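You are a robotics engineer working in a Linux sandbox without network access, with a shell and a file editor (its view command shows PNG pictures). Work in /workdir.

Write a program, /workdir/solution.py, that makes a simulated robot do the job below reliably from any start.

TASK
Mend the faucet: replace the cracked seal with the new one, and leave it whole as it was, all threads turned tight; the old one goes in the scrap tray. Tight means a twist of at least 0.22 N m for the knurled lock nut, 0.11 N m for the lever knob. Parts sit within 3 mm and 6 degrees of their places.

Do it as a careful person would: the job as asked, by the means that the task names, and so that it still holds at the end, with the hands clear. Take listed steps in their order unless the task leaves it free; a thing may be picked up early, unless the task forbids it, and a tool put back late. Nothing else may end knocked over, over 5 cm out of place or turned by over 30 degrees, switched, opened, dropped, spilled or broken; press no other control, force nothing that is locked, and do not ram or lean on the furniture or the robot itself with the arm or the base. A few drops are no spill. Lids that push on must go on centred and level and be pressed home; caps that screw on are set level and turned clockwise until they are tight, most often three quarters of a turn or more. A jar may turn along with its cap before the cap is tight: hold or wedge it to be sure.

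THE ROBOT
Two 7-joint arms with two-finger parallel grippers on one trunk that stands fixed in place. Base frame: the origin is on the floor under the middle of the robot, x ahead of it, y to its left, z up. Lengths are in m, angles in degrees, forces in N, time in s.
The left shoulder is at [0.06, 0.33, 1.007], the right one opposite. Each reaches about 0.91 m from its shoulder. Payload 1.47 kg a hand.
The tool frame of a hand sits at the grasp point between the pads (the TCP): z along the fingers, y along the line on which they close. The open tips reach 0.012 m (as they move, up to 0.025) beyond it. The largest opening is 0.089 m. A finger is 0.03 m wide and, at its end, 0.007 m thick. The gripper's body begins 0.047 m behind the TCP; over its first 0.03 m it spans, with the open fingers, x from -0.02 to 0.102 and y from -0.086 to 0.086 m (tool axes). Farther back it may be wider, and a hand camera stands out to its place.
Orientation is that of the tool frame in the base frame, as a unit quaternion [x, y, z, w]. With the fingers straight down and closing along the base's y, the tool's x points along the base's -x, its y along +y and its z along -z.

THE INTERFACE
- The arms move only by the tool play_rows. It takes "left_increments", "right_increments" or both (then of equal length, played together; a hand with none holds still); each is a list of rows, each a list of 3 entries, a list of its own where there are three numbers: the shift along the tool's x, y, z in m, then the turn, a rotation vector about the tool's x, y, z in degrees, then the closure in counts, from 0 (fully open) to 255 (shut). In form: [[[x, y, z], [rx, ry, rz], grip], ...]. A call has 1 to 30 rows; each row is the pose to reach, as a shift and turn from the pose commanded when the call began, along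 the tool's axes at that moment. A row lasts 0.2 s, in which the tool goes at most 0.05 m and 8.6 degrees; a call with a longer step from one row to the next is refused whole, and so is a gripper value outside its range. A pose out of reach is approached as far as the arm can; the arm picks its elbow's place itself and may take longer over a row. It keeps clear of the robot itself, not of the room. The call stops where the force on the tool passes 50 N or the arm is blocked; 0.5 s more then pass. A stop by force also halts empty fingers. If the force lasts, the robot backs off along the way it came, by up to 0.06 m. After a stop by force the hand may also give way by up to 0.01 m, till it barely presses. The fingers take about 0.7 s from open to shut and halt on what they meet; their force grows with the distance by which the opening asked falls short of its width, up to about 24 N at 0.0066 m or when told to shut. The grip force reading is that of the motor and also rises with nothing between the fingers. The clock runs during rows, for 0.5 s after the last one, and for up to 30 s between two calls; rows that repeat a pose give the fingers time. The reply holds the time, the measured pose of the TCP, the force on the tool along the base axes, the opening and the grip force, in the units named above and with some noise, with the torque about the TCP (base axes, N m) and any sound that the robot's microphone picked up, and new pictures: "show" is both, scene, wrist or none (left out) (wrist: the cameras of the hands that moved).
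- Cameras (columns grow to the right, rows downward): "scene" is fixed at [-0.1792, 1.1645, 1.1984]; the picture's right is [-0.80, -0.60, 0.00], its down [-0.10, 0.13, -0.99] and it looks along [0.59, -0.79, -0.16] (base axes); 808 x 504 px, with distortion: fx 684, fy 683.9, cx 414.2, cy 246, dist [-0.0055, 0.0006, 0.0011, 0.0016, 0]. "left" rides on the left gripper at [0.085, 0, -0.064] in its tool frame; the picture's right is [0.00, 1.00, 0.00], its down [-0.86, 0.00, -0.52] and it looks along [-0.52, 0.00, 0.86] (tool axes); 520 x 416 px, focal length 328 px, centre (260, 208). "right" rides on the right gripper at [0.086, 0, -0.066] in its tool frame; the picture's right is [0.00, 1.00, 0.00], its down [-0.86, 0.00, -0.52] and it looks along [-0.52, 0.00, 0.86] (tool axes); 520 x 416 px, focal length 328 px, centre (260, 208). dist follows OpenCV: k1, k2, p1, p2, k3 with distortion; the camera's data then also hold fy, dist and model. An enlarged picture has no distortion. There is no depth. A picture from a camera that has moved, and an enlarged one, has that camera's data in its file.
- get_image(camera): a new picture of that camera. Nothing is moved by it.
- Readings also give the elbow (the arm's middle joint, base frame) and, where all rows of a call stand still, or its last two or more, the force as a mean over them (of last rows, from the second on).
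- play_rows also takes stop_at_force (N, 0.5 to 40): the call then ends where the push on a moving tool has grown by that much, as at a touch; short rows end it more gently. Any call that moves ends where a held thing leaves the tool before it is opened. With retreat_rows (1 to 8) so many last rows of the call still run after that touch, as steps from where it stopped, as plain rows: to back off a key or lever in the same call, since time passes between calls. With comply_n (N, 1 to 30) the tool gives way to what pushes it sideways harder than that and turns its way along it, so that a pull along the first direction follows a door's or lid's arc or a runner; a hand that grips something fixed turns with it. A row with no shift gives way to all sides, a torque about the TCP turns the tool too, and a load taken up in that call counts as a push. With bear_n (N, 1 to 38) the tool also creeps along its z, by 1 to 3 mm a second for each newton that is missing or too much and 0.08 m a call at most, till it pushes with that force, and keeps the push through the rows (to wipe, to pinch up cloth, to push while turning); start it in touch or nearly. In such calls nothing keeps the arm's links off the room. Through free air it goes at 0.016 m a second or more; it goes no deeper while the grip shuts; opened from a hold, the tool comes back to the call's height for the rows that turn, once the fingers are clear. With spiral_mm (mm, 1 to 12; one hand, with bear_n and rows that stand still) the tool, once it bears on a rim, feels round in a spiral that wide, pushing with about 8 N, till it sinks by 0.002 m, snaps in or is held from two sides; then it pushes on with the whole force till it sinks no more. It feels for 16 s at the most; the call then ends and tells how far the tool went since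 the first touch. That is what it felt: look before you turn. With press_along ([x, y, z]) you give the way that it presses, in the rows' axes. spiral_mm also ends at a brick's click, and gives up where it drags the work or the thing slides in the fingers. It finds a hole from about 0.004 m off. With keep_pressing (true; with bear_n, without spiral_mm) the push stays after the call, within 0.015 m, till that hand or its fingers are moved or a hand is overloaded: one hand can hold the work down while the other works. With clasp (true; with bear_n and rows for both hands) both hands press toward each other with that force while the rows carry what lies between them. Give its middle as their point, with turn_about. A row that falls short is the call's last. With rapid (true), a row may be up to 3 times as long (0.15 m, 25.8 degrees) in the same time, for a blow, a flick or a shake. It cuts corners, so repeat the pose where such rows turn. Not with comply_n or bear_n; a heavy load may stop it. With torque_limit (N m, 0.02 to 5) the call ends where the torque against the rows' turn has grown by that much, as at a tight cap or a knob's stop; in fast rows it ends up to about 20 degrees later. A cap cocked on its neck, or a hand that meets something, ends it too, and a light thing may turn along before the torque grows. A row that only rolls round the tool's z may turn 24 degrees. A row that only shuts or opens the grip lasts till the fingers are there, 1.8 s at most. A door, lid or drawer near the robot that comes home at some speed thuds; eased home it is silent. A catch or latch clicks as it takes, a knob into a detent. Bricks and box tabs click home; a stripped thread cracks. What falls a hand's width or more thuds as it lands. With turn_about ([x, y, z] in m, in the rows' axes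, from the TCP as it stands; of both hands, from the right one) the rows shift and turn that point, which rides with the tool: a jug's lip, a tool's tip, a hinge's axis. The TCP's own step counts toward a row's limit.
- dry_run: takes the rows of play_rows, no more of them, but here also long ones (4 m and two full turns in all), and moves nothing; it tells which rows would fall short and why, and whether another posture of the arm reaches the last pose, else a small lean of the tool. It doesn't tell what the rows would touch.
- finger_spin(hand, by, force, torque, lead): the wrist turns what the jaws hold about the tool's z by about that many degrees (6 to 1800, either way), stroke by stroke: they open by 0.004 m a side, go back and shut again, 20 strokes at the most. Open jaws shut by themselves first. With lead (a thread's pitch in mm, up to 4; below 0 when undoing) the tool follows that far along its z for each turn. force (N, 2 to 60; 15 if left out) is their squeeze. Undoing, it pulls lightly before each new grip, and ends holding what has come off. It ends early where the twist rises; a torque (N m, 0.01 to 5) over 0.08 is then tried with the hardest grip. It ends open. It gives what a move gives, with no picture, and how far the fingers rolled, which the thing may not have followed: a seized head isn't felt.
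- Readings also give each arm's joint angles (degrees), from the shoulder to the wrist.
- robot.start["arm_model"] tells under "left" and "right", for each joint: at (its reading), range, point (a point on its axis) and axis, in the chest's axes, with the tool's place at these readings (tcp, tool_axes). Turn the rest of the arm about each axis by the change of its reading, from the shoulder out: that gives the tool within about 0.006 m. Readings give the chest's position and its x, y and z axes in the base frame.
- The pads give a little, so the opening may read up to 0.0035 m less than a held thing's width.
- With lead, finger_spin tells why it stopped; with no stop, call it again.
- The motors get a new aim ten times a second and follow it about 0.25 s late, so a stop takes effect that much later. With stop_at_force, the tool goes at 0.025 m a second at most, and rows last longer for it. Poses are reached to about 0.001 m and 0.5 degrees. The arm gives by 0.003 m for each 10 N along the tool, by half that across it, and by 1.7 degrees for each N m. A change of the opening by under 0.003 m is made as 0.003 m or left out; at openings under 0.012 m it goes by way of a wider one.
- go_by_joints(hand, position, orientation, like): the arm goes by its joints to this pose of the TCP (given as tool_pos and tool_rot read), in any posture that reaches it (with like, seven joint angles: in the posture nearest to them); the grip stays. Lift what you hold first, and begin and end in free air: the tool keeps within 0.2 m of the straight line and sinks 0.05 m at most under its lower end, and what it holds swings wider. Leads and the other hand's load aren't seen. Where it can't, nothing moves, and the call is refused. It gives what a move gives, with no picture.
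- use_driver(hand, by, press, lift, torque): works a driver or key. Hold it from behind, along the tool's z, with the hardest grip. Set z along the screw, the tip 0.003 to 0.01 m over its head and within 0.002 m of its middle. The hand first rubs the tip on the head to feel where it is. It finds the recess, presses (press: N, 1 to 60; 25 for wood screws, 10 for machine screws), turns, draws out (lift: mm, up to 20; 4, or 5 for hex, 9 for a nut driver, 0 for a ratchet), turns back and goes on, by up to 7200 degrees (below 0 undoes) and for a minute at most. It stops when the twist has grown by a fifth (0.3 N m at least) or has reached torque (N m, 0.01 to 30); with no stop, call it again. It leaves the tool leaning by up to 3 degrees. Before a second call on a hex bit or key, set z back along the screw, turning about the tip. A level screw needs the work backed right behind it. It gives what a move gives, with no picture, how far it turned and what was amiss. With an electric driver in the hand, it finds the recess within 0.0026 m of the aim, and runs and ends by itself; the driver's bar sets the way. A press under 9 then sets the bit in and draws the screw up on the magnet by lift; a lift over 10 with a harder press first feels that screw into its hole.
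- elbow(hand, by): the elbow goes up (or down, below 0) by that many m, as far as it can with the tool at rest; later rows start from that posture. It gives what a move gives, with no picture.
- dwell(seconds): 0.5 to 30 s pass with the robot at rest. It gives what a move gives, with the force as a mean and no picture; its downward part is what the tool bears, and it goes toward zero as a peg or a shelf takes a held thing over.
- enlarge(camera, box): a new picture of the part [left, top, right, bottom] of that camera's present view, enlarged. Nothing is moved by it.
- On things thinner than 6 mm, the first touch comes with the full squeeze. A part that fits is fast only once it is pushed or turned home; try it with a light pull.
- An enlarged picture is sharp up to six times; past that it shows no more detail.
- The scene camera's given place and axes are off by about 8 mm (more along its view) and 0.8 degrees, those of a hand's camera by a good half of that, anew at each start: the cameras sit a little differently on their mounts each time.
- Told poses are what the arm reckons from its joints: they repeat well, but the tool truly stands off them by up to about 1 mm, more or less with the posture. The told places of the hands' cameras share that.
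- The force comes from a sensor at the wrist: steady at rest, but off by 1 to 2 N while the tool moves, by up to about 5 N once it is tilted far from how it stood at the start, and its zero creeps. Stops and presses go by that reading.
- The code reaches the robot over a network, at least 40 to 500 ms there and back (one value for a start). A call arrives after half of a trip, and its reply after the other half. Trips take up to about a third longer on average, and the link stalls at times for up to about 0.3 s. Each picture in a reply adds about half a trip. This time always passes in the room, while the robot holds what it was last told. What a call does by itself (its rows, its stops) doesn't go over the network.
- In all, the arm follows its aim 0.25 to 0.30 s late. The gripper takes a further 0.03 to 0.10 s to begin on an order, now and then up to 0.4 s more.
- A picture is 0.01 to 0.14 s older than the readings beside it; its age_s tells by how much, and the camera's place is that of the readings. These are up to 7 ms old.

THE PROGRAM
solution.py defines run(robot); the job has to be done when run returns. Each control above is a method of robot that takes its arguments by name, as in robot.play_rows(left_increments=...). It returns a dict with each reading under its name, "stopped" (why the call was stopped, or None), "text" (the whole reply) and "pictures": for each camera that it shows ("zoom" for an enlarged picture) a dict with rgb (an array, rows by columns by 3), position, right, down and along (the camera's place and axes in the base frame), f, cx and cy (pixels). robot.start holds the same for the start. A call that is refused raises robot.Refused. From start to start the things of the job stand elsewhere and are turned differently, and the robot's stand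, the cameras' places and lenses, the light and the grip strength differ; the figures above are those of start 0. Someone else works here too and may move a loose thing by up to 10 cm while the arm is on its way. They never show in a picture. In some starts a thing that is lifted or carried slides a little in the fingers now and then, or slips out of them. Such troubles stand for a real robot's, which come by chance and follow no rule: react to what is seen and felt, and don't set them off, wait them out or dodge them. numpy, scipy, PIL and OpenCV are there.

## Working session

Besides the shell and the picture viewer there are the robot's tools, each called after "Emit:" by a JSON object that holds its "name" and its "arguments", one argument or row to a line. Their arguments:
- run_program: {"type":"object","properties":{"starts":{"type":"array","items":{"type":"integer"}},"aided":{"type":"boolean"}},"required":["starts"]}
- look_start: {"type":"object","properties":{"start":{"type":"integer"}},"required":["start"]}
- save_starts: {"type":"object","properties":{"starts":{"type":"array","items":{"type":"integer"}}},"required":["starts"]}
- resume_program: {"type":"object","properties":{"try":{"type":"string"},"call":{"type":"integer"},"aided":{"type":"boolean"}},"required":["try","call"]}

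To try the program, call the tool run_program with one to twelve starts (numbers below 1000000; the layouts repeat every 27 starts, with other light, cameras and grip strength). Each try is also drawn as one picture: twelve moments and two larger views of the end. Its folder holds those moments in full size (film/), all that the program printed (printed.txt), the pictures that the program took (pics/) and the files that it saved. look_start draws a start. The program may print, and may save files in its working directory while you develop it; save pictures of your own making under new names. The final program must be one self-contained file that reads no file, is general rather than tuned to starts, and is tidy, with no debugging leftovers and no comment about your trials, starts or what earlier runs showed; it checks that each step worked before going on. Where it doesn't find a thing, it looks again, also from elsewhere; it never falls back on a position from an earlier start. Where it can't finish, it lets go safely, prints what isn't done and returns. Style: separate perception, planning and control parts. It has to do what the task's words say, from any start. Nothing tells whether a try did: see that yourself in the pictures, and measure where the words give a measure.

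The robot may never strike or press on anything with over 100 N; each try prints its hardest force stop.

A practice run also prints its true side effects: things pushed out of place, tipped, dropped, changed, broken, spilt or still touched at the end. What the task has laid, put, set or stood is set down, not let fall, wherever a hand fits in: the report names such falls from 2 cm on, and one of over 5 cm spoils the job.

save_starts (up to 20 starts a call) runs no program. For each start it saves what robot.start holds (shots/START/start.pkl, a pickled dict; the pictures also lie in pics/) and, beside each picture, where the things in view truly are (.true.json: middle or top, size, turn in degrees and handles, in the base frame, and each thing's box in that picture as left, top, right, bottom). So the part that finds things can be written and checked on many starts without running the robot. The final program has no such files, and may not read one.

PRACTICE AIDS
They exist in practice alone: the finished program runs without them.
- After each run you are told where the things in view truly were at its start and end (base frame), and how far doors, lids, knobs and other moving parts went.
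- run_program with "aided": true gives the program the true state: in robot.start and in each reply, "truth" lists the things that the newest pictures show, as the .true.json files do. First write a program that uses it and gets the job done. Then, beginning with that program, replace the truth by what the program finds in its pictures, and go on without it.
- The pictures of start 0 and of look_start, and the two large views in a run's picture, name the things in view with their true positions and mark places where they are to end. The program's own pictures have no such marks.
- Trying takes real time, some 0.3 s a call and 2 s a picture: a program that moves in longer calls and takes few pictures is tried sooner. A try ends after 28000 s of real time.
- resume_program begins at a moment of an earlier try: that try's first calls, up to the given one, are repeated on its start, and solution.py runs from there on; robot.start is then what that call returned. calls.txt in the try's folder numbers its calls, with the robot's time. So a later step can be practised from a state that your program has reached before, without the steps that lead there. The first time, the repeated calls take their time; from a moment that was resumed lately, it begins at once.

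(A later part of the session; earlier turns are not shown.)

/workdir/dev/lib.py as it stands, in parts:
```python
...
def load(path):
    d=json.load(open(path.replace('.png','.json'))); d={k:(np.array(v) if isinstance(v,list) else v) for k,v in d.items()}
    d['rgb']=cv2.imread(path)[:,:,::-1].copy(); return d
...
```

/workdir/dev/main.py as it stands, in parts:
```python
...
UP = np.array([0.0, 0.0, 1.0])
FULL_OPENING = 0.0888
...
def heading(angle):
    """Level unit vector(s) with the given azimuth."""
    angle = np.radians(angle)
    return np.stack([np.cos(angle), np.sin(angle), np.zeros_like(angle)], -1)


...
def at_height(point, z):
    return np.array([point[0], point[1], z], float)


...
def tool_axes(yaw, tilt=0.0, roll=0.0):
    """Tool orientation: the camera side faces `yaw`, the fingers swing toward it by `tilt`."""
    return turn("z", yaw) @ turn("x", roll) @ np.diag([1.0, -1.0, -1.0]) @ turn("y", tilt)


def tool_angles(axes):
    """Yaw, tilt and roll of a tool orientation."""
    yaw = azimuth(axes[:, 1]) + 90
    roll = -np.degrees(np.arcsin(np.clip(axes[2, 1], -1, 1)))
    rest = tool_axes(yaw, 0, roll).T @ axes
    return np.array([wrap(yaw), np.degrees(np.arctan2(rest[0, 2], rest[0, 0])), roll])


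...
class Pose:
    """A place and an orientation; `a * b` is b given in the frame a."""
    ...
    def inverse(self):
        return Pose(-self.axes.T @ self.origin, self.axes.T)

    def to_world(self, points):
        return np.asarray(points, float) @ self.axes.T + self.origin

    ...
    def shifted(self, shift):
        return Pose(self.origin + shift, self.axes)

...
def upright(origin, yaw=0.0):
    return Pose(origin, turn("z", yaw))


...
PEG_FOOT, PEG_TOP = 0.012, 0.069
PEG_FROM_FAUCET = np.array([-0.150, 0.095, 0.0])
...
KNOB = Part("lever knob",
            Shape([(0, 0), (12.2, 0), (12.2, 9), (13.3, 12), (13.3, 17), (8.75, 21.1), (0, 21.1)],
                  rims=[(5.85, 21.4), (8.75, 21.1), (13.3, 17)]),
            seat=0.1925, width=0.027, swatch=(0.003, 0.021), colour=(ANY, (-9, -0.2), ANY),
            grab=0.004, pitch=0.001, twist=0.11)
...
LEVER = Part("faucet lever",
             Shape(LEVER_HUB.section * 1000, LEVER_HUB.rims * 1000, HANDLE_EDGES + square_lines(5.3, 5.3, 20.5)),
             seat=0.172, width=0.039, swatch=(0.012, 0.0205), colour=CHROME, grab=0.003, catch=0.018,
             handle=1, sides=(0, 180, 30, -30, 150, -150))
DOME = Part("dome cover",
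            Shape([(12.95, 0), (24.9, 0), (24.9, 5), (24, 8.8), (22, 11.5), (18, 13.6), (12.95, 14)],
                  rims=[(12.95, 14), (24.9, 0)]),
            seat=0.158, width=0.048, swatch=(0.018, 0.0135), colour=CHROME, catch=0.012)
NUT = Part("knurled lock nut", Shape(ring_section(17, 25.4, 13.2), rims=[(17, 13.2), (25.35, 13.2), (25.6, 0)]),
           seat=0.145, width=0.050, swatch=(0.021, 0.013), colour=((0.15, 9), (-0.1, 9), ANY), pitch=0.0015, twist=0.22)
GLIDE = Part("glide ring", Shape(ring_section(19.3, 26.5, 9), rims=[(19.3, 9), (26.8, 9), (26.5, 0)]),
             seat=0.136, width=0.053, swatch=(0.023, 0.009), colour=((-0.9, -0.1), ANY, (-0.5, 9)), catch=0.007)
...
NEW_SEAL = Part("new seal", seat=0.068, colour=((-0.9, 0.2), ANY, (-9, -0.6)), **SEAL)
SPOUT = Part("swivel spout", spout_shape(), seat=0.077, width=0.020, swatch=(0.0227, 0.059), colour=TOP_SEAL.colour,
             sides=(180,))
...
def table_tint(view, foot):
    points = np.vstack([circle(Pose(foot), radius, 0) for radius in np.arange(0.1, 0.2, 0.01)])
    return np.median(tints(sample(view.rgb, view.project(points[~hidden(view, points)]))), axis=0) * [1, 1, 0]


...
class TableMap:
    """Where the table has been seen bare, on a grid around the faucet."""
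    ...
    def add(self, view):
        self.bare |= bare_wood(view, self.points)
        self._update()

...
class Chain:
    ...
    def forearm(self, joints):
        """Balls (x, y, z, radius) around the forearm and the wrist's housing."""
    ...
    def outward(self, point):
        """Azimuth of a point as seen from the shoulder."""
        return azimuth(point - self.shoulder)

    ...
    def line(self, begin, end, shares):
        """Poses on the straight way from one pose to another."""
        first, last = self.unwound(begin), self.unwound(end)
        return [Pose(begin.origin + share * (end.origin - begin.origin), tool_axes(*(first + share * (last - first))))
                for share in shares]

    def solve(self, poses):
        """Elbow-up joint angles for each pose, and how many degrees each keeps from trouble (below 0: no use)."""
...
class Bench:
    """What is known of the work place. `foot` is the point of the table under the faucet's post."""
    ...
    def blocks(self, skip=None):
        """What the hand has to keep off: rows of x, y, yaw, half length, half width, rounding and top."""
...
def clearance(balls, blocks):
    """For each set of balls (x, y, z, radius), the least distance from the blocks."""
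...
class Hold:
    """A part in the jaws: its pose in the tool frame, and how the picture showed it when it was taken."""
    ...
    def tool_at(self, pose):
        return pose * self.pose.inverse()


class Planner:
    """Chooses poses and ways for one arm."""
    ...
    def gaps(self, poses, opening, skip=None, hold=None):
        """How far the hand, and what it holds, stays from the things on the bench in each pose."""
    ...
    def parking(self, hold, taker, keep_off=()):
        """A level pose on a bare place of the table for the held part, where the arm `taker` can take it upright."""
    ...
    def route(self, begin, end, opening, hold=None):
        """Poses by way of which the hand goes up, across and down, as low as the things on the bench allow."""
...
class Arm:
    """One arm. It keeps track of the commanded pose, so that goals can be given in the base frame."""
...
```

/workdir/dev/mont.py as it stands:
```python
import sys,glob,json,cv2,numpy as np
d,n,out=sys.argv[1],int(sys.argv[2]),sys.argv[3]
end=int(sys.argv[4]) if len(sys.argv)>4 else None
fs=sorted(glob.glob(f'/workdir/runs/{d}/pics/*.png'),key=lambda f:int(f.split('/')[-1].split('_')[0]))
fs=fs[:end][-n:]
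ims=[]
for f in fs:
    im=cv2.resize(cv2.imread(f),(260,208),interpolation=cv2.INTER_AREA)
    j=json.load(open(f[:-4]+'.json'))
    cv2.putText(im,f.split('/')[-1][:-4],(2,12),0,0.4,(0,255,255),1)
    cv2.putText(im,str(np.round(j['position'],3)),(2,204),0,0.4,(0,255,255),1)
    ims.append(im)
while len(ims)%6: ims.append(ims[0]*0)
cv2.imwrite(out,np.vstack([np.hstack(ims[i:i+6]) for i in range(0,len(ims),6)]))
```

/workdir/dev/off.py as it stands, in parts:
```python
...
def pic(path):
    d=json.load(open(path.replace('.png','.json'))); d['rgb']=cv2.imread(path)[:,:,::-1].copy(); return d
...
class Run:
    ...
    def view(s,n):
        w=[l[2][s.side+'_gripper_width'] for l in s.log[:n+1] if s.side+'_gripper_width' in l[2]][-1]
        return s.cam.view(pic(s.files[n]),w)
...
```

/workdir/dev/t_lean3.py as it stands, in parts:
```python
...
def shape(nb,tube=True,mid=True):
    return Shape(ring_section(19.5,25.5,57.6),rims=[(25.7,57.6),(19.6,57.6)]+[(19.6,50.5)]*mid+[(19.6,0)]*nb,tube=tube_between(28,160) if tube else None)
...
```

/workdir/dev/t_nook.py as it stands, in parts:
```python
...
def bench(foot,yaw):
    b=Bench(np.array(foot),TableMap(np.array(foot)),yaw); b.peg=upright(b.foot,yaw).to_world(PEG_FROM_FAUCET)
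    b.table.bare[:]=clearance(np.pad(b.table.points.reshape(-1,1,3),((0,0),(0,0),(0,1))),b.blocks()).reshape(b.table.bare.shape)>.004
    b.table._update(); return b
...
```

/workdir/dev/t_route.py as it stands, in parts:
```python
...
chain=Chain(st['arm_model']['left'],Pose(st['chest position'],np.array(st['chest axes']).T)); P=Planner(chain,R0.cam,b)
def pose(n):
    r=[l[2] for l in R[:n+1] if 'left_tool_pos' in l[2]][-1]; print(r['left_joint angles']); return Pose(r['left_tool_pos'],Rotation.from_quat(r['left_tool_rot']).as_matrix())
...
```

View /tmp/m1.png

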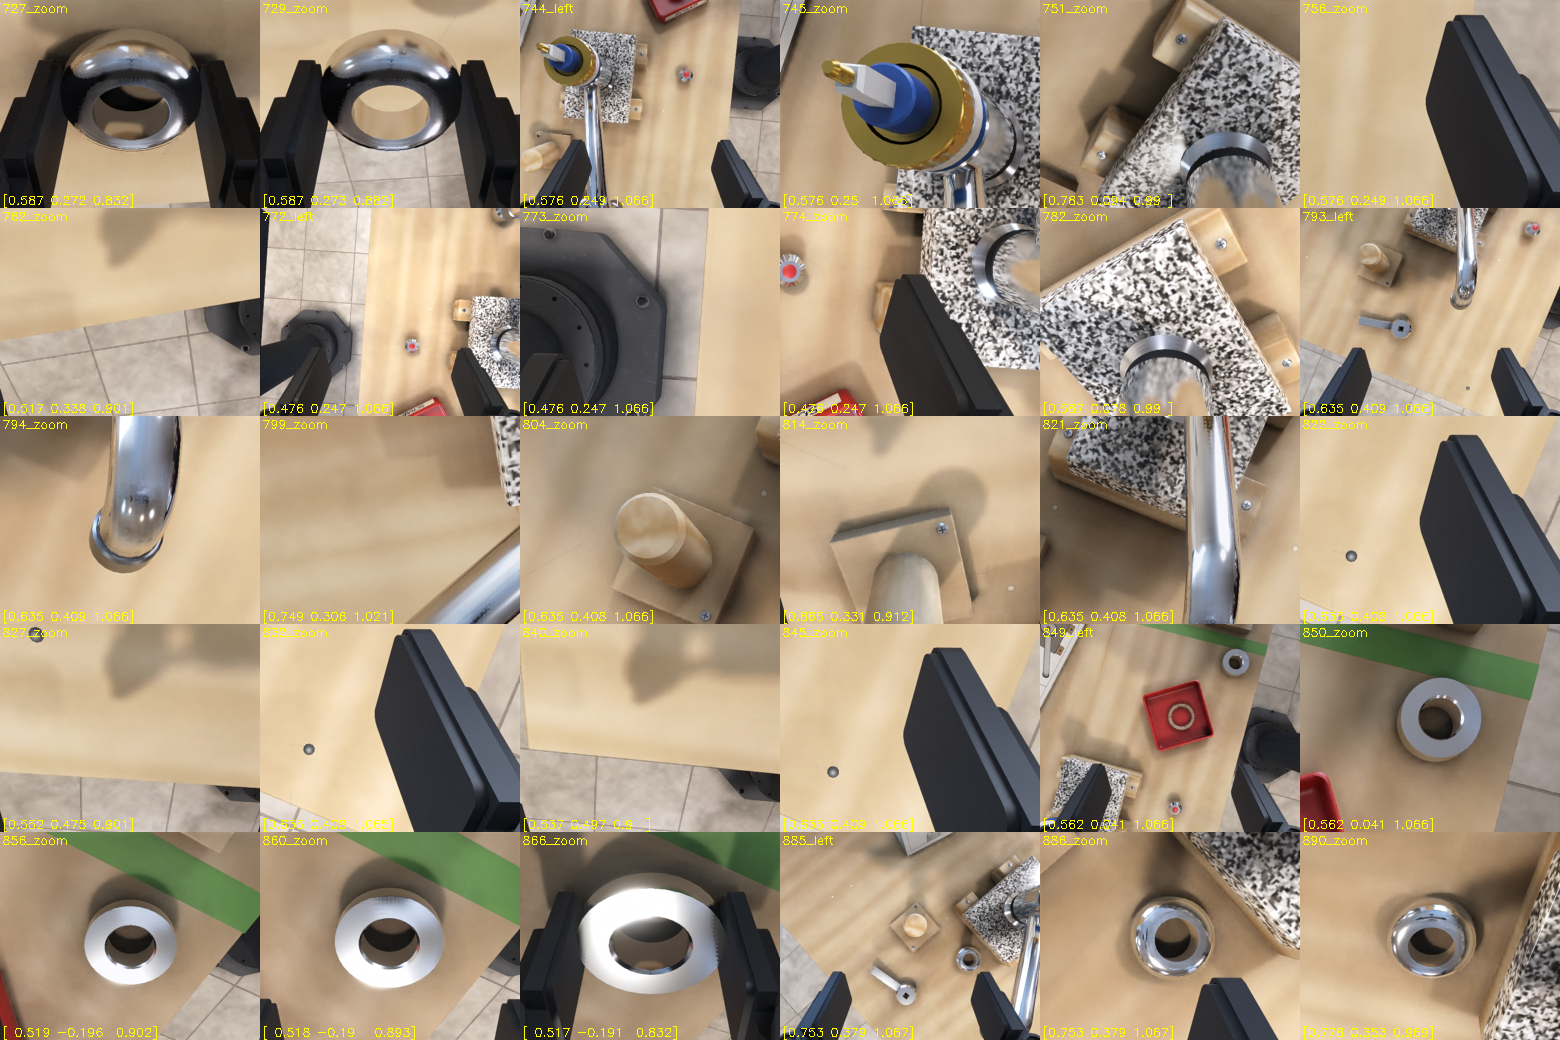

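View /tmp/m2.png

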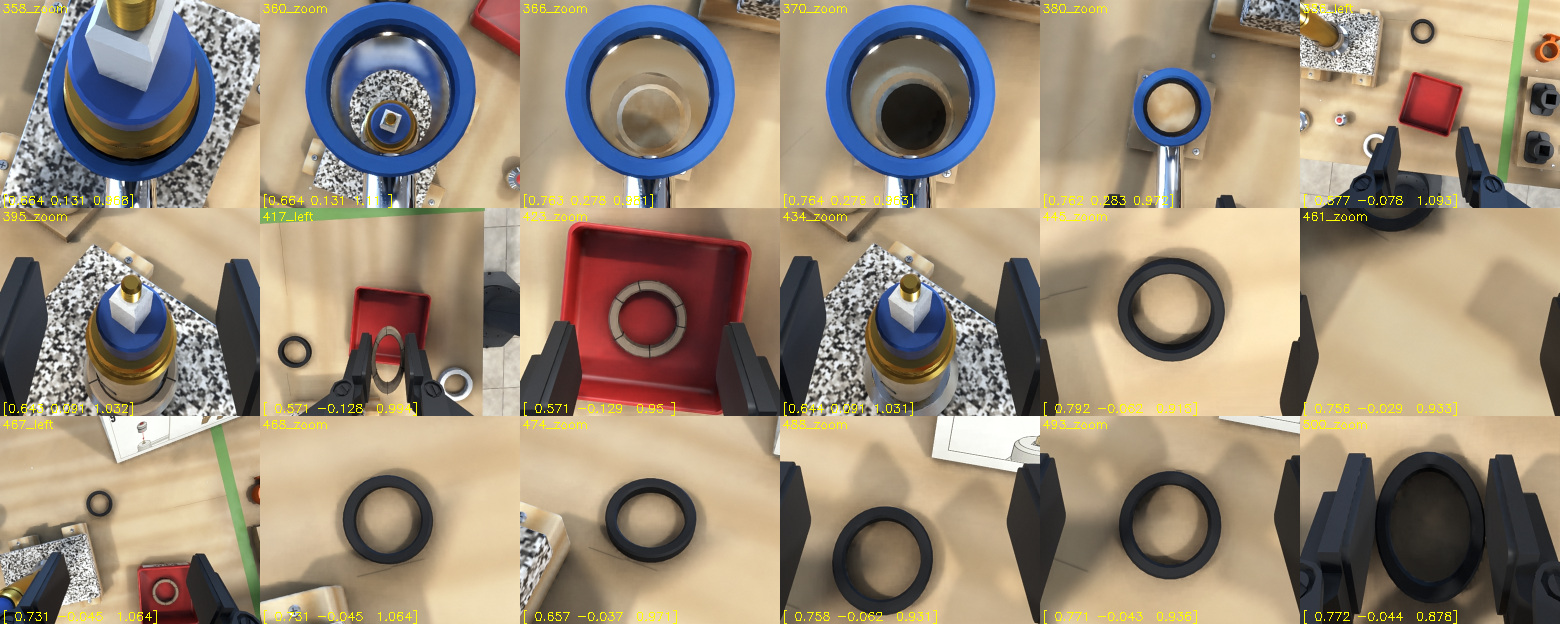

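```bash
cd /workdir/dev; mv mont.py lastpics.py; grep -n "mont(" *.py | head -8; ls __pycache__ | grep mont; sed -n 735,880p ../solution.py
```

```text
peg.py:14:    mont([top('/workdir/shots/1/pics/000_scene.png',.74,.35,1.1,-.3,.65,1000),top('/workdir/runs/003_start1/pics/005_zoom.png',.795,.55,.85,.05,.43,2500)],'m.png',2,950)
side.py:20:    mont([ortho(d+'030_zoom.png',[.67,.16,0],0,-.055,.055,.86,.96,7000),ortho(d+'031_zoom.png',[.67,.16,0],0,-.055,.055,.77,.87,7000),cv2.imread(d+'029_left.png')[::-1,::-1].copy(),cv2.imread(d+'032_zoom.png')[::-1,::-1].copy()],'m.png',2,770)
t_f.py:9:    mont('m.png',4,400,[R.files[k] for k in (11,55,63,67,185,191,196,198,234,288,292,335)]) if 0 else None
t_lean4.py:8:mont(ims,'/workdir/pics/x1.png',4,480)
t_plan.py:28:mont(ims,'m.png',3)
t_rim.py:16:mont(fs,'m.png',4,400)
t_side.py:5:mont(fs[:16],'m.png',4,400)
t_sur.py:16:mont(ims,'m.png',2)
    return fit_shape(view, TRAY, pose, [*level_slides(0.005), swivel(UP * 3)]).score > 0.47


def fit_lying(view, part, guess, reach, possible=None):
    """Fits the part where it lies within `reach` of the guess; `possible` can rule out places."""
    def accept(pose):
        return (possible is None or possible(pose.origin)) and has_colour(view, part, pose)

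    if part.sides and part is not LEVER:
        return best_of(fit_shape(view, part.shape, upright(guess.origin, yaw), [*level_slides(reach), swivel(UP * 18)],
                                 trials=2, accept=accept) for yaw in range(0, 360, 30))
    wide = reach > 0.03
    fit = fit_shape(view, LEVER_HUB if part is LEVER else part.shape, guess, level_slides(reach),
                    budget=25000 if wide else 6000, trials=10 if wide else 4, accept=accept)
    if part is LEVER and fit.score:
        fit = fit_yaw(view, HANDLE, fit.pose, 180)
        fit = fit_shape(view, part.shape, fit.pose, [*level_slides(0.002), swivel(UP * 3)])
    return fit


def find_lying(view, part, guess, reach, possible=None, least=0.22):
    """The pose in which the part lies within `reach` of the guess, or None."""
    fit = fit_lying(view, part, guess, reach, possible)
    return fit.pose if fit.score > least else None


def recognise(view, part, guess, reach, possible):
    """The form of the part, upright or fallen, that fits the picture best near the guess, and its fit."""
    fits = {form: fit_lying(view, form, guess, reach, possible) for form in (part, *FALLEN.get(part, ()))}
    return max(fits.items(), key=lambda item: item[1].score)


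def fit_held(view, shape, held, reach, swing, cost, pivot=None, bodies=()):
    """Fits a held thing, which can slide between the pads at a cost and swing about their axis. Poses: tool frame."""
    guess, across = view.tool * held, view.tool.axes[:, 1]
    ray = unit(guess.origin - view.pose.origin)
    about = UP * 0 if pivot is None else view.tool.to_world(pivot) - guess.origin
    freedoms = [slide(reach * ray), slide(reach * unit(np.cross(across, ray))), swivel(swing * across, about),
                slide(0.0006 * across)]
    fit = fit_shape(view, shape, guess, freedoms, bodies, trials=6, costs=[cost, cost, 0.02, 0])
    return Fit(view.tool.inverse() * fit.pose, fit.score)


# =============================================================================
# Planning
# =============================================================================

class Chain:
    """Kinematics of one arm, for many poses at once."""

    def __init__(self, model, chest):
        self.rest = np.array(model["at"], float)
        self.limits = np.array(model["range"], float)
        self.points = chest.to_world(model["point"])
        self.directions = unit(model["axis"]) @ chest.axes.T
        self.tcp = chest.to_world(model["tcp"])
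        self.axes = chest.axes @ Rotation.from_matrix(np.array(model["tool_axes"]).T).as_matrix()
        self.shoulder = self.points[0]
        self.sense = np.sign(self.directions[0, 2])

    def waiting_pose(self):
        """Where the hand is out of the other one's way."""
        side = np.sign(self.shoulder[1])
        return tool_pose(self.shoulder + [0.36, 0.25 * side, 0.12], 35 * side)

    def forward(self, joints):
        rotation, shift = np.tile(np.eye(3), (len(joints), 1, 1)), np.zeros((len(joints), 3))
        points, directions = [], []
        for i in range(7):
            point, direction = rotation @ self.points[i] + shift, rotation @ self.directions[i]
            step = Rotation.from_rotvec(direction * (joints[:, [i]] - self.rest[i]), degrees=True).as_matrix()
            rotation, shift = step @ rotation, np.einsum("nij,nj->ni", step, shift - point) + point
            points.append(point)
            directions.append(direction)
        return rotation @ self.tcp + shift, rotation @ self.axes, np.stack(points, 1), np.stack(directions, 1)

    def forearm(self, joints):
        """Balls (x, y, z, radius) around the forearm and the wrist's housing."""
        _, _, points, directions = self.forward(joints)
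        wrist, back, across = points[:, 5], unit(points[:, 3] - points[:, 5]), directions[:, 5]
        balls = [(length, 0, 0.05) for length in np.arange(0, 0.3, 0.05)]
        balls += [(length, side, 0.04) for length in (0, 0.05) for side in (-0.05, 0.05)]
        return np.stack([np.c_[wrist + length * back + side * across, np.full(len(joints), radius)]
                         for length, side, radius in balls], 1)

    def outward(self, point):
        """Azimuth of a point as seen from the shoulder."""
        return azimuth(point - self.shoulder)

    def unwound(self, pose):
        """The pose's angles, with the yaw counted the way the wrist can turn to it."""
        angles, outward = tool_angles(pose.axes), self.outward(pose.origin)
        angles[0] = outward + wrap(angles[0] - outward)
        return angles

    def line(self, begin, end, shares):
        """Poses on the straight way from one pose to another."""
        first, last = self.unwound(begin), self.unwound(end)
        return [Pose(begin.origin + share * (end.origin - begin.origin), tool_axes(*(first + share * (last - first))))
                for share in shares]

    def solve(self, poses):
        """Elbow-up joint angles for each pose, and how many degrees each keeps from trouble (below 0: no use)."""
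        origins, axes = np.array([p.origin for p in poses]), np.array([p.axes for p in poses])
        joints = np.array([[self.sense * self.outward(p.origin), 30, 0, 80, 0, 70,
                            self.sense * (self.outward(p.origin) - self.unwound(p)[0])] for p in poses])
        weights = np.array([1, 1, 0.02, 1, 1, 1, 1])
        for _ in range(40):
            tcp, now, points, directions = self.forward(joints)
            error = np.c_[origins - tcp, 0.3 * Rotation.from_matrix(axes @ now.transpose(0, 2, 1)).as_rotvec()]
            jacobian = np.concatenate([np.cross(directions, tcp[:, None] - points), 0.3 * directions], 2)
            jacobian = jacobian.transpose(0, 2, 1) * weights
            pull = np.linalg.solve(jacobian @ jacobian.transpose(0, 2, 1) + 2e-4 * np.eye(6), error[..., None])
            step = np.degrees(np.einsum("nji,nj->ni", jacobian, pull[..., 0])) * weights
            joints += step * np.minimum(1, 20 / (np.abs(step).max(1, keepdims=True) + 1e-9))
        margin = np.minimum(joints - self.limits[:, 0], self.limits[:, 1] - joints).min(1) - 15
        margin = np.min([margin, joints[:, 5] - 20, joints[:, 3] - 29], axis=0)
        return joints, np.where(np.linalg.norm(error, axis=1) < 5e-4, margin, -99.0)


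@dataclass
class Bench:
    """What is known of the work place. `foot` is the point of the table under the faucet's post."""
    foot: np.ndarray
    table: TableMap
    yaw: float = 0.0
    lever_yaw: float = 0.0
    spout_yaw: float = 0.0
    peg: np.ndarray = None
    tray: Pose = None
    places: dict = field(default_factory=dict)

    def on_post(self, height, yaw=0.0):
        return upright(self.foot + UP * height, yaw)

    def is_at_post(self, point):
        return span(point, self.foot) < 0.035

    def is_in_tray(self, point):
        return self.tray is not None and np.abs(self.tray.to_local(point)[:2]).max() < 0.05

    def seat(self, part):
        return self.on_post(part.seat, {LEVER: self.lever_yaw, SPOUT: self.spout_yaw}.get(part, 0.0))

    def blocks(self, skip=None):
        """What the hand has to keep off: rows of x, y, yaw, half length, half width, rounding and top."""
```

```bash
cd /workdir/dev; cat > mont.py <<'EOF'
import cv2,numpy as np
def mont(items,out,cols,width=520):
    ims=[cv2.imread(i) if isinstance(i,str) else i for i in items]
    ims=[cv2.resize(i,(width,int(i.shape[0]*width/i.shape[1])),interpolation=cv2.INTER_AREA) for i in ims]
    h=max(i.shape[0] for i in ims); ims=[np.pad(i,((0,h-i.shape[0]),(0,0),(0,0))) for i in ims]
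    while len(ims)%cols: ims.append(ims[0]*0)
    cv2.imwrite(out,np.vstack([np.hstack(ims[i:i+cols]) for i in range(0,len(ims),cols)]))
EOF
sed -n 560,735p ../solution.py | grep -n "class TableMap" ; awk '/^class TableMap/,/^def find_tray/' ../solution.py | head -110; ls /workdir/shots | tr '\n' ' ' | cut -c1-600
```

```text
107:class TableMap:
class TableMap:
    """Where the table has been seen bare, on a grid around the faucet."""

    CELL, HALF = 0.004, 130
    SHADED = -0.3  # how cool the table can look in a shadow; the floor looks like that too

    def __init__(self, foot):
        self.foot = foot
        steps = np.arange(-self.HALF, self.HALF + 1) * self.CELL
        self.points = foot + np.stack(np.meshgrid(steps, steps, [0.0], indexing="ij"), -1)[:, :, 0]
        self.bare = np.zeros(self.points.shape[:2], bool)
        self.room = np.zeros(self.bare.shape)

    def _update(self):
        cluttered = ndimage.label(~self.bare)[0]
        specks = np.bincount(cluttered.ravel())[cluttered] <= 4
        self.room = ndimage.distance_transform_edt(self.bare | specks) * self.CELL

    def add(self, view):
        self.bare |= bare_wood(view, self.points)
        self._update()

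    def revise(self, view, spot, radius, bodies):
        near = np.linalg.norm(self.points - spot, axis=-1) < radius
        points = self.points[near]
        self.bare[near] &= hidden(view, points, bodies) | bare_wood(view, points, self.SHADED)
        self._update()

    def changes(self, view, explained):
        """The middles of the thickest spots where the table was bare and is not in this picture, unless `explained`."""
        odd = (self.room > self.CELL) & view.shows(self.points, 3) & ~bare_wood(view, self.points, self.SHADED)
        odd[odd] = ~(hidden(view, self.points[odd]) | explained(self.points[odd]))
        depth = ndimage.distance_transform_edt(ndimage.binary_fill_holes(ndimage.binary_closing(odd))) * self.CELL
        spots, count = ndimage.label(depth > 0.007)
        peaks = ndimage.maximum_position(ndimage.gaussian_filter(depth, 1), spots, range(1, count + 1)) if count else []
        return [self.points[peak] for peak in sorted(peaks, key=lambda peak: -depth[peak])[:4]]

    def room_at(self, points):
        """How far the bare table reaches around each point."""
        cells = np.round((np.asarray(points) - self.foot)[..., :2] / self.CELL).astype(int) + self.HALF
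        return self.room[tuple(np.moveaxis(np.clip(cells, 0, 2 * self.HALF), -1, 0))]

    def surrounds(self, point):
        """Whether there is bare table on several sides of a small thing at the point."""
        return np.mean(self.room_at(circle(Pose(point), 0.042, 0)) > 0) > 0.5


def fit_yaw(view, shape, guess, reach, bodies=()):
    return fit_shape(view, shape, guess, [swivel(UP * reach)], bodies)


def find_tray(view, table_z):
0 1 10 1000 1001 1002 1003 1004 1005 1006 1007 1008 1009 1010 1011 1012 1013 1014 1015 1016 1017 1018 1019 1020 1021 1022 1023 1024 1025 1026 1027 1028 1029 1030 1031 1032 1033 1034 1035 1036 1037 1038 1039 1040 1041 1042 1043 1044 1045 1046 1047 1048 1049 1050 1051 1052 1053 1054 1055 1056 1057 1058 1059 1060 1061 1062 1063 1064 1065 1066 1067 1068 1069 1070 1071 1072 1073 1074 1075 1076 1077 1078 1079 1080 1081 1082 1083 1084 1085 1086 1087 1088 1089 1090 1091 1092 1093 1094 1095 1096 1097 1098 1099 11 1100 1101 1102 1103 1104 1105 1106 1107 1108 1109 1110 1111 1112 1113 1114 1115 1116 1117 
```

```bash
cd /workdir/runs; ls 072_start2010/pics | head -40 | tr '\n' ' '; cat 072_start2010/pics/500_zoom.json; ls /workdir/dev/*.py | xargs -n1 basename | tr '\n' ' '
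```

```text
000_left.json 000_left.png 000_right.json 000_right.png 000_scene.json 000_scene.png 001_right.json 001_right.png 005_left.json 005_left.png 010_zoom.json 010_zoom.png 013_zoom.json 013_zoom.png 017_zoom.json 017_zoom.png 021_zoom.json 021_zoom.png 026_zoom.json 026_zoom.png 030_zoom.json 030_zoom.png 042_left.json 042_left.png 046_left.json 046_left.png 050_left.json 050_left.png 156_left.json 156_left.png 163_zoom.json 163_zoom.png 178_left.json 178_left.png 187_zoom.json 187_zoom.png 202_left.json 202_left.png 208_zoom.json 208_zoom.png {"position": [0.7717, -0.0438, 0.8781], "right": [0.3156, -0.9489, 0.0036], "down": [-0.8674, -0.29, -0.4043], "along": [0.3847, 0.1245, -0.9147], "f": 743.6, "cx": 267.9, "cy": -22.5, "age_s": 0.045}build.py e1.py e2.py e3.py e4.py ed.py exp.py exp1.py exp2.py exp3.py exp4.py exp_float.py harness.py job_collect.py k1.py kin.py lastpics.py lib.py main.py mkres.py mont.py off.py peg.py res_state.py side.py solution_054.py t1.py t_a.py t_bare.py t_bare2.py t_bare3.py t_body.py t_cal.py t_cal2.py t_calls.py t_col.py t_col2.py t_err.py t_f.py t_far.py t_free.py t_g.py t_h.py t_i.py t_j.py t_k.py t_kin.py t_land.py t_lay.py t_lean.py t_lean2.py t_lean3.py t_lean4.py t_lean5.py t_light.py t_link.py t_link2.py t_log.py t_map.py t_moved.py t_mv.py t_nook.py t_nook2.py t_nut.py t_ot.py t_park2.py t_park3.py t_park_data.py t_peg.py t_plan.py t_reach.py t_relay.py t_rim.py t_route.py t_side.py t_slab.py t_slips.py t_slope.py t_smoke.py t_sur.py t_sweep.py t_tray.py t_unc.py t_wood.py t_x.py 
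```

```bash
cd /workdir/dev; cat t_nook2.py; cat t_slope.py | head -40; cat > t_2010.py <<'EOF'
from off import *
import types
d=pickle.load(open('/workdir/shots/1/start.pkl','rb'))
arms=[Arm(types.SimpleNamespace(start=d),s) for s in ('left','right')]
arm=arms[0]; cam=arm.camera
D='/workdir/runs/072_start2010/pics/'
foot=np.array([.67,.11,.74])
b=Bench(foot,TableMap(foot),-90,-90,110,upright(foot,-90).to_world(PEG_FROM_FAUCET),upright([.573,-.082,.74],80))
v=cam.view(pic(D+'042_left.png'),FULL_OPENING); cam.wood=table_tint(v,foot)
for f in ('042','046','050'): b.table.add(cam.view(pic(D+f+'_left.png'),FULL_OPENING))
b.places={GLIDE:upright([.469,.023,.74]),DOME:upright([.503,.199,.74]),LEVER:upright([.68,.36,.74],2),NUT:upright([.534,.358,.74]),KNOB:upright([.518,.102,.74]),SPOUT:upright(b.peg+UP*PEG_FOOT,99)}
pl=Planner(arm.chain,cam,b)
tool=cam.view(pic(D+'500_zoom.png'),.04).tool; print(tool.origin,tool_angles(tool.axes),arm.chain.solve([tool,tool.shifted(UP*.05),tool.shifted(UP*.1)]))
hold=Hold(NEW_SEAL,tool.inverse()*upright([.783,-.04,.74],tool_angles(tool.axes)[0]),.038)
place=pl.parking(hold,arm.chain); print(place.origin,place.yaw)
begin=tool.shifted(UP*.05); end=hold.tool_at(place).shifted(UP*.075)
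r=pl.route(begin,end,.038,hold); print(r and [(p.origin,tool_angles(p.axes)) for p in r])
EOF
python3 t_2010.py
```

```text
from t_nook import *
b=bench((.67,.16,.74),-90); P=Planner(CH['left'],R.cam,b)
for y in (.072,.08):
  pose=Pose(upright(b.foot,-90).to_world([0,y,0])); b.places={NEW_SEAL:pose}
  for tilt in (0,-4,-7,-25):
    t=[poke_pose(pose.origin+UP*.003,yaw,tilt) for yaw in (-30,-15,0,15)]
    e=[p.shifted([.035,0,0]) for p in t]
    print(y,tilt,(P.gaps(t,0,NEW_SEAL)*1000).round(1),P.chain.solve(t)[1].round(),P.chain.solve(e)[1].round(),P.chain.solve([p.shifted(UP*.08) for p in t])[1].round())
for x in (.77,.785,.8,.82): print(x,(g:=P.grasp(NEW_SEAL,Pose([x,.16,.74]),.064)) and tool_angles(g.axes))
from off import *
import time
data=pickle.load(open('/tmp/park.pkl','rb')); runs={}; out=[]
st=pickle.load(open('/workdir/shots/0/start.pkl','rb')) if glob.glob('/workdir/shots/0/start.pkl') else None
for name,n,part,spot,yaw,room in data[::4]:
    R=runs.get(name) or runs.setdefault(name,Run(name)); b=R.bench(n); P=PARTS[part]; s=R.log[0][2]
    if P not in b.places or not b.is_at_post(b.places[P].origin) or P.rubber: continue
    chain=Chain(s['arm_model']['left'],Pose(s['chest position'],np.array(s['chest axes']).T)); pl=Planner(chain,R.cam,b); b.places.pop(P)
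    y0=chain.outward(b.foot)-90*bool(P.pitch); part0=upright(b.foot+UP*(POST_TOP+.012),y0); g=grip_pose(P,part0.origin,y0); hold=Hold(P,g.inverse()*part0,P.width)
    end=hold.tool_at(upright(spot,yaw)).shifted(UP*.075); r=pl.route(g,end,P.width,hold); t=time.time(); r2=pl.sloped(r,hold)
    out.append((span(r2[1].origin,g.origin),span(end.origin,g.origin),r[0].origin[2]-b.foot[2],time.time()-t))
A=np.array(out); print(len(A)); print(np.percentile(A,[0,25,50,75,100],axis=0).round(3)); print('unchanged',np.mean(A[:,0]>A[:,1]-.001))
[ 0.7769 -0.0427  0.769 ] [18.3578 54.9864 -0.2196] (array([[ 35.3538,  73.0122,  -0.0339,  49.431 , -71.2486,  44.0471, 102.8455],
       [ 35.4721,  66.3142,  -0.0304,  53.9433, -69.1323,  44.8836,  99.9589],
       [ 35.6588,  60.9521,  -0.0263,  56.1006, -66.2025,  46.2553,  95.8957]]), array([20.431 , 24.8836, 26.2553]))
[0.582 0.262 0.74 ] -97.38964139154402
None
```

```bash
cd /workdir/dev; cat >> t_2010.py <<'EOF'
self=pl; opening=.038
print(tool_angles(end.axes),end.origin)
low = max(begin.origin[2], end.origin[2], self.bench.foot[2] + 0.09)
for pull, steepest in ((0.0, 90), (0.06, 90), (0.12, 90), (0.0, 30), (0.0, 0), (0.08, 0),(.16,0),(.16,30)):
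    out=[]
    for z in np.arange(low, max(low, self.bench.foot[2] + 0.31) + 0.001, 0.03):
        corners = [Pose(at_height(pose.origin - pull * heading(self.chain.outward(pose.origin)), z),
                        tool_axes(*np.minimum(tool_angles(pose.axes), (180, steepest, 90)))) for pose in (begin, end)]
        way = self.chain.line(*corners, np.linspace(0, 1, 19))
        ramps = [ramp for pose, corner in zip((begin, end), corners) if pull or steepest < 90 for ramp in self.chain.line(pose, corner, (0.35, 0.7))]
        gap = self.gaps(way + ramps, opening, hold and hold.part, hold).min()
        joints, margins = self.chain.solve(way[::2])
        g2= clearance(self.chain.forearm(joints), self.bench.blocks(hold and hold.part)).min()
        out.append(f'{gap*1000:.0f}/{g2*1000:.0f}/{margins.min():.0f}@{margins.argmin()}')
    print(pull,steepest,*out)
EOF
python3 t_2010.py | tail -9; cat t_route.py | head -40
```

```text
[-97.3896  54.9864  -0.2196] [0.5822 0.2687 0.844 ]
0.0 90 -39/65/-48@3 -39/84/-44@3 -31/105/-41@3 -31/125/-37@3 -30/144/-33@3 -0/163/-99@3 30/183/-23@3
0.06 90 -23/110/-55@3 -23/125/-51@3 -23/143/-47@3 -23/162/-43@3 -23/182/-39@3 -0/203/-34@3 30/223/-99@3
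0.12 90 -3/151/-62@3 4/166/-57@3 4/183/-53@3 4/201/-48@3 8/219/-43@3 17/239/-37@3 39/259/-32@3
0.0 30 -52/72/-99@0 -37/95/-99@0 -37/120/-99@0 -37/146/-99@0 -31/173/-99@0 -1/200/-99@0 29/228/-99@0
0.0 0 -38/93/-99@0 -38/119/-99@0 -38/145/-99@0 -38/170/-99@0 -25/194/-99@0 5/218/-99@0 35/240/-99@0
0.08 0 -34/105/-99@0 -26/136/-99@0 -20/164/-99@0 -13/190/-99@0 -3/216/-99@0 16/240/-99@0 41/264/-99@0
0.16 0 -25/120/18@9 -22/148/20@9 8/177/22@9 26/205/25@9 33/234/29@9 44/262/30@0 45/291/22@0
0.16 30 -4/146/-20@3 17/170/-15@3 26/193/-10@3 26/216/-5@3 27/239/-0@3 40/263/5@3 48/288/10@3
from off import *
R0=Run('042_start27'); R=pickle.load(open('/workdir/runs/044_start27/log.pkl','rb'))['log']
b=R0.bench(299); st=R0.log[0][2]
chain=Chain(st['arm_model']['left'],Pose(st['chest position'],np.array(st['chest axes']).T)); P=Planner(chain,R0.cam,b)
def pose(n):
    r=[l[2] for l in R[:n+1] if 'left_tool_pos' in l[2]][-1]; print(r['left_joint angles']); return Pose(r['left_tool_pos'],Rotation.from_quat(r['left_tool_rot']).as_matrix())
a=pose(56); e=P.viewpoint(np.array([.63,-.06,.74]),.33)
print(a.origin,tool_angles(a.axes),e.origin,tool_angles(e.axes))
cs=[Pose(at_height(p.origin,e.origin[2]),p.axes) for p in (a,e)]
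j,m=chain.solve(chain.line(*cs,np.linspace(0,1,7))); print(j.round(0),m.round(0)); print(chain.limits)
```

```bash
cd /workdir/dev; cat t_nook.py; grep -n "trace(" src/d_planning.py src/f_job.py | wc -l; nproc; grep -n "def _draw_out" -A22 src/*.py
```

```text
from off import *
import sys
from multiprocessing import Pool
R=Run('049_start63'); st=R.log[0][2]
chest=Pose(st['chest position'],np.array(st['chest axes']).T); CH={s:Chain(st['arm_model'][s],chest) for s in('left','right')}
def bench(foot,yaw):
    b=Bench(np.array(foot),TableMap(np.array(foot)),yaw); b.peg=upright(b.foot,yaw).to_world(PEG_FROM_FAUCET)
    b.table.bare[:]=clearance(np.pad(b.table.points.reshape(-1,1,3),((0,0),(0,0),(0,1))),b.blocks()).reshape(b.table.bare.shape)>.004
    b.table._update(); return b
XS=np.arange(-.12,.121,.01)
def row(a):
    foot,yaw,name,y=a; part=PARTS[name]; b=bench(foot,yaw); P=Planner(CH['left'],R.cam,b); out=''
    for x in XS:
        b.places={}; pose=Pose(upright(b.foot,yaw).to_world([x,y,0])); B=b.blocks()
        ball=np.array([[[*pose.origin,part.shape.radius]]])
        if clearance(ball,B[1:])[0]<0 or (abs(x)<.075 and abs(y)<.055): out+='# '; continue
        b.places={part:pose}; op=part.width+.013
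        g=P.grasp(part,pose,op)
        if g is not None: out+='. ' if tool_angles(g.axes)[1]<1 else 't '
        elif hasattr(P,'drag') and P.drag(part,op): out+='d '
        else: out+='X '
    return out
if __name__=='__main__':
  with Pool(6) as p:
    for name in sys.argv[1:]:
        ys=np.arange(.11,-.111,-.01)
        cols=[p.map(row,[(f,yw,name,y) for y in ys]) for f,yw in (((.67,.16,.74),-90),((.644,.375,.74),-45))]
        print(name)
        for y,l,r in zip(ys,*cols): print(f'{y:5.2f}',l,' | ',r)
39
2
src/f_job.py:281:    def _draw_out(self, part):
src/f_job.py-282-        """Draws a hemmed-in part into the open, by its hole or its top. Returns whether there is a way to do so."""
src/f_job.py-283-        arm, places = self.arm, self.bench.places
src/f_job.py-284-        if (plan := self.planner.drag(part, self.opening_for(part))) is None:
src/f_job.py-285-            return False
src/f_job.py-286-        touch, shift = plan
src/f_job.py-287-        arm.jaws(0)
src/f_job.py-288-        self.go(touch.shifted(UP * 0.07))
src/f_job.py-289-        arm.move(touch.shifted(UP * (part.shape.height + 0.012)))
src/f_job.py-290-        if arm.feel(touch, 3):
src/f_job.py-291-            arm.feel_along(-UP * 0.0015, 8)
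src/f_job.py-292-        trace('poke', (arm.pose.origin - touch.origin) * 1000, tool_angles(touch.axes), shift, arm.stop_reason[:20], arm.force)
src/f_job.py-293-        arm.feel_along(shift, 7, 0.003)
src/f_job.py-294-        trace('drawn', (arm.pose.origin - touch.origin) * 1000, arm.stop_reason[:20], arm.force)
src/f_job.py-295-        places[part] = places[part].shifted((arm.pose.origin - touch.origin) * [1, 1, 0])
src/f_job.py-296-        arm.rise_to(touch.origin[2] + 0.07)
src/f_job.py-297-        return True
src/f_job.py-298-
src/f_job.py-299-    def _hover(self, part):
src/f_job.py-300-        """Goes over the lying part, following it if it has been moved. Returns the tool pose in which to grip it."""
src/f_job.py-301-        arm, places, opening = self.arm, self.bench.places, self.opening_for(part)
src/f_job.py-302-        near = self.left_at.origin
src/f_job.py-303-        for _ in range(8):
```

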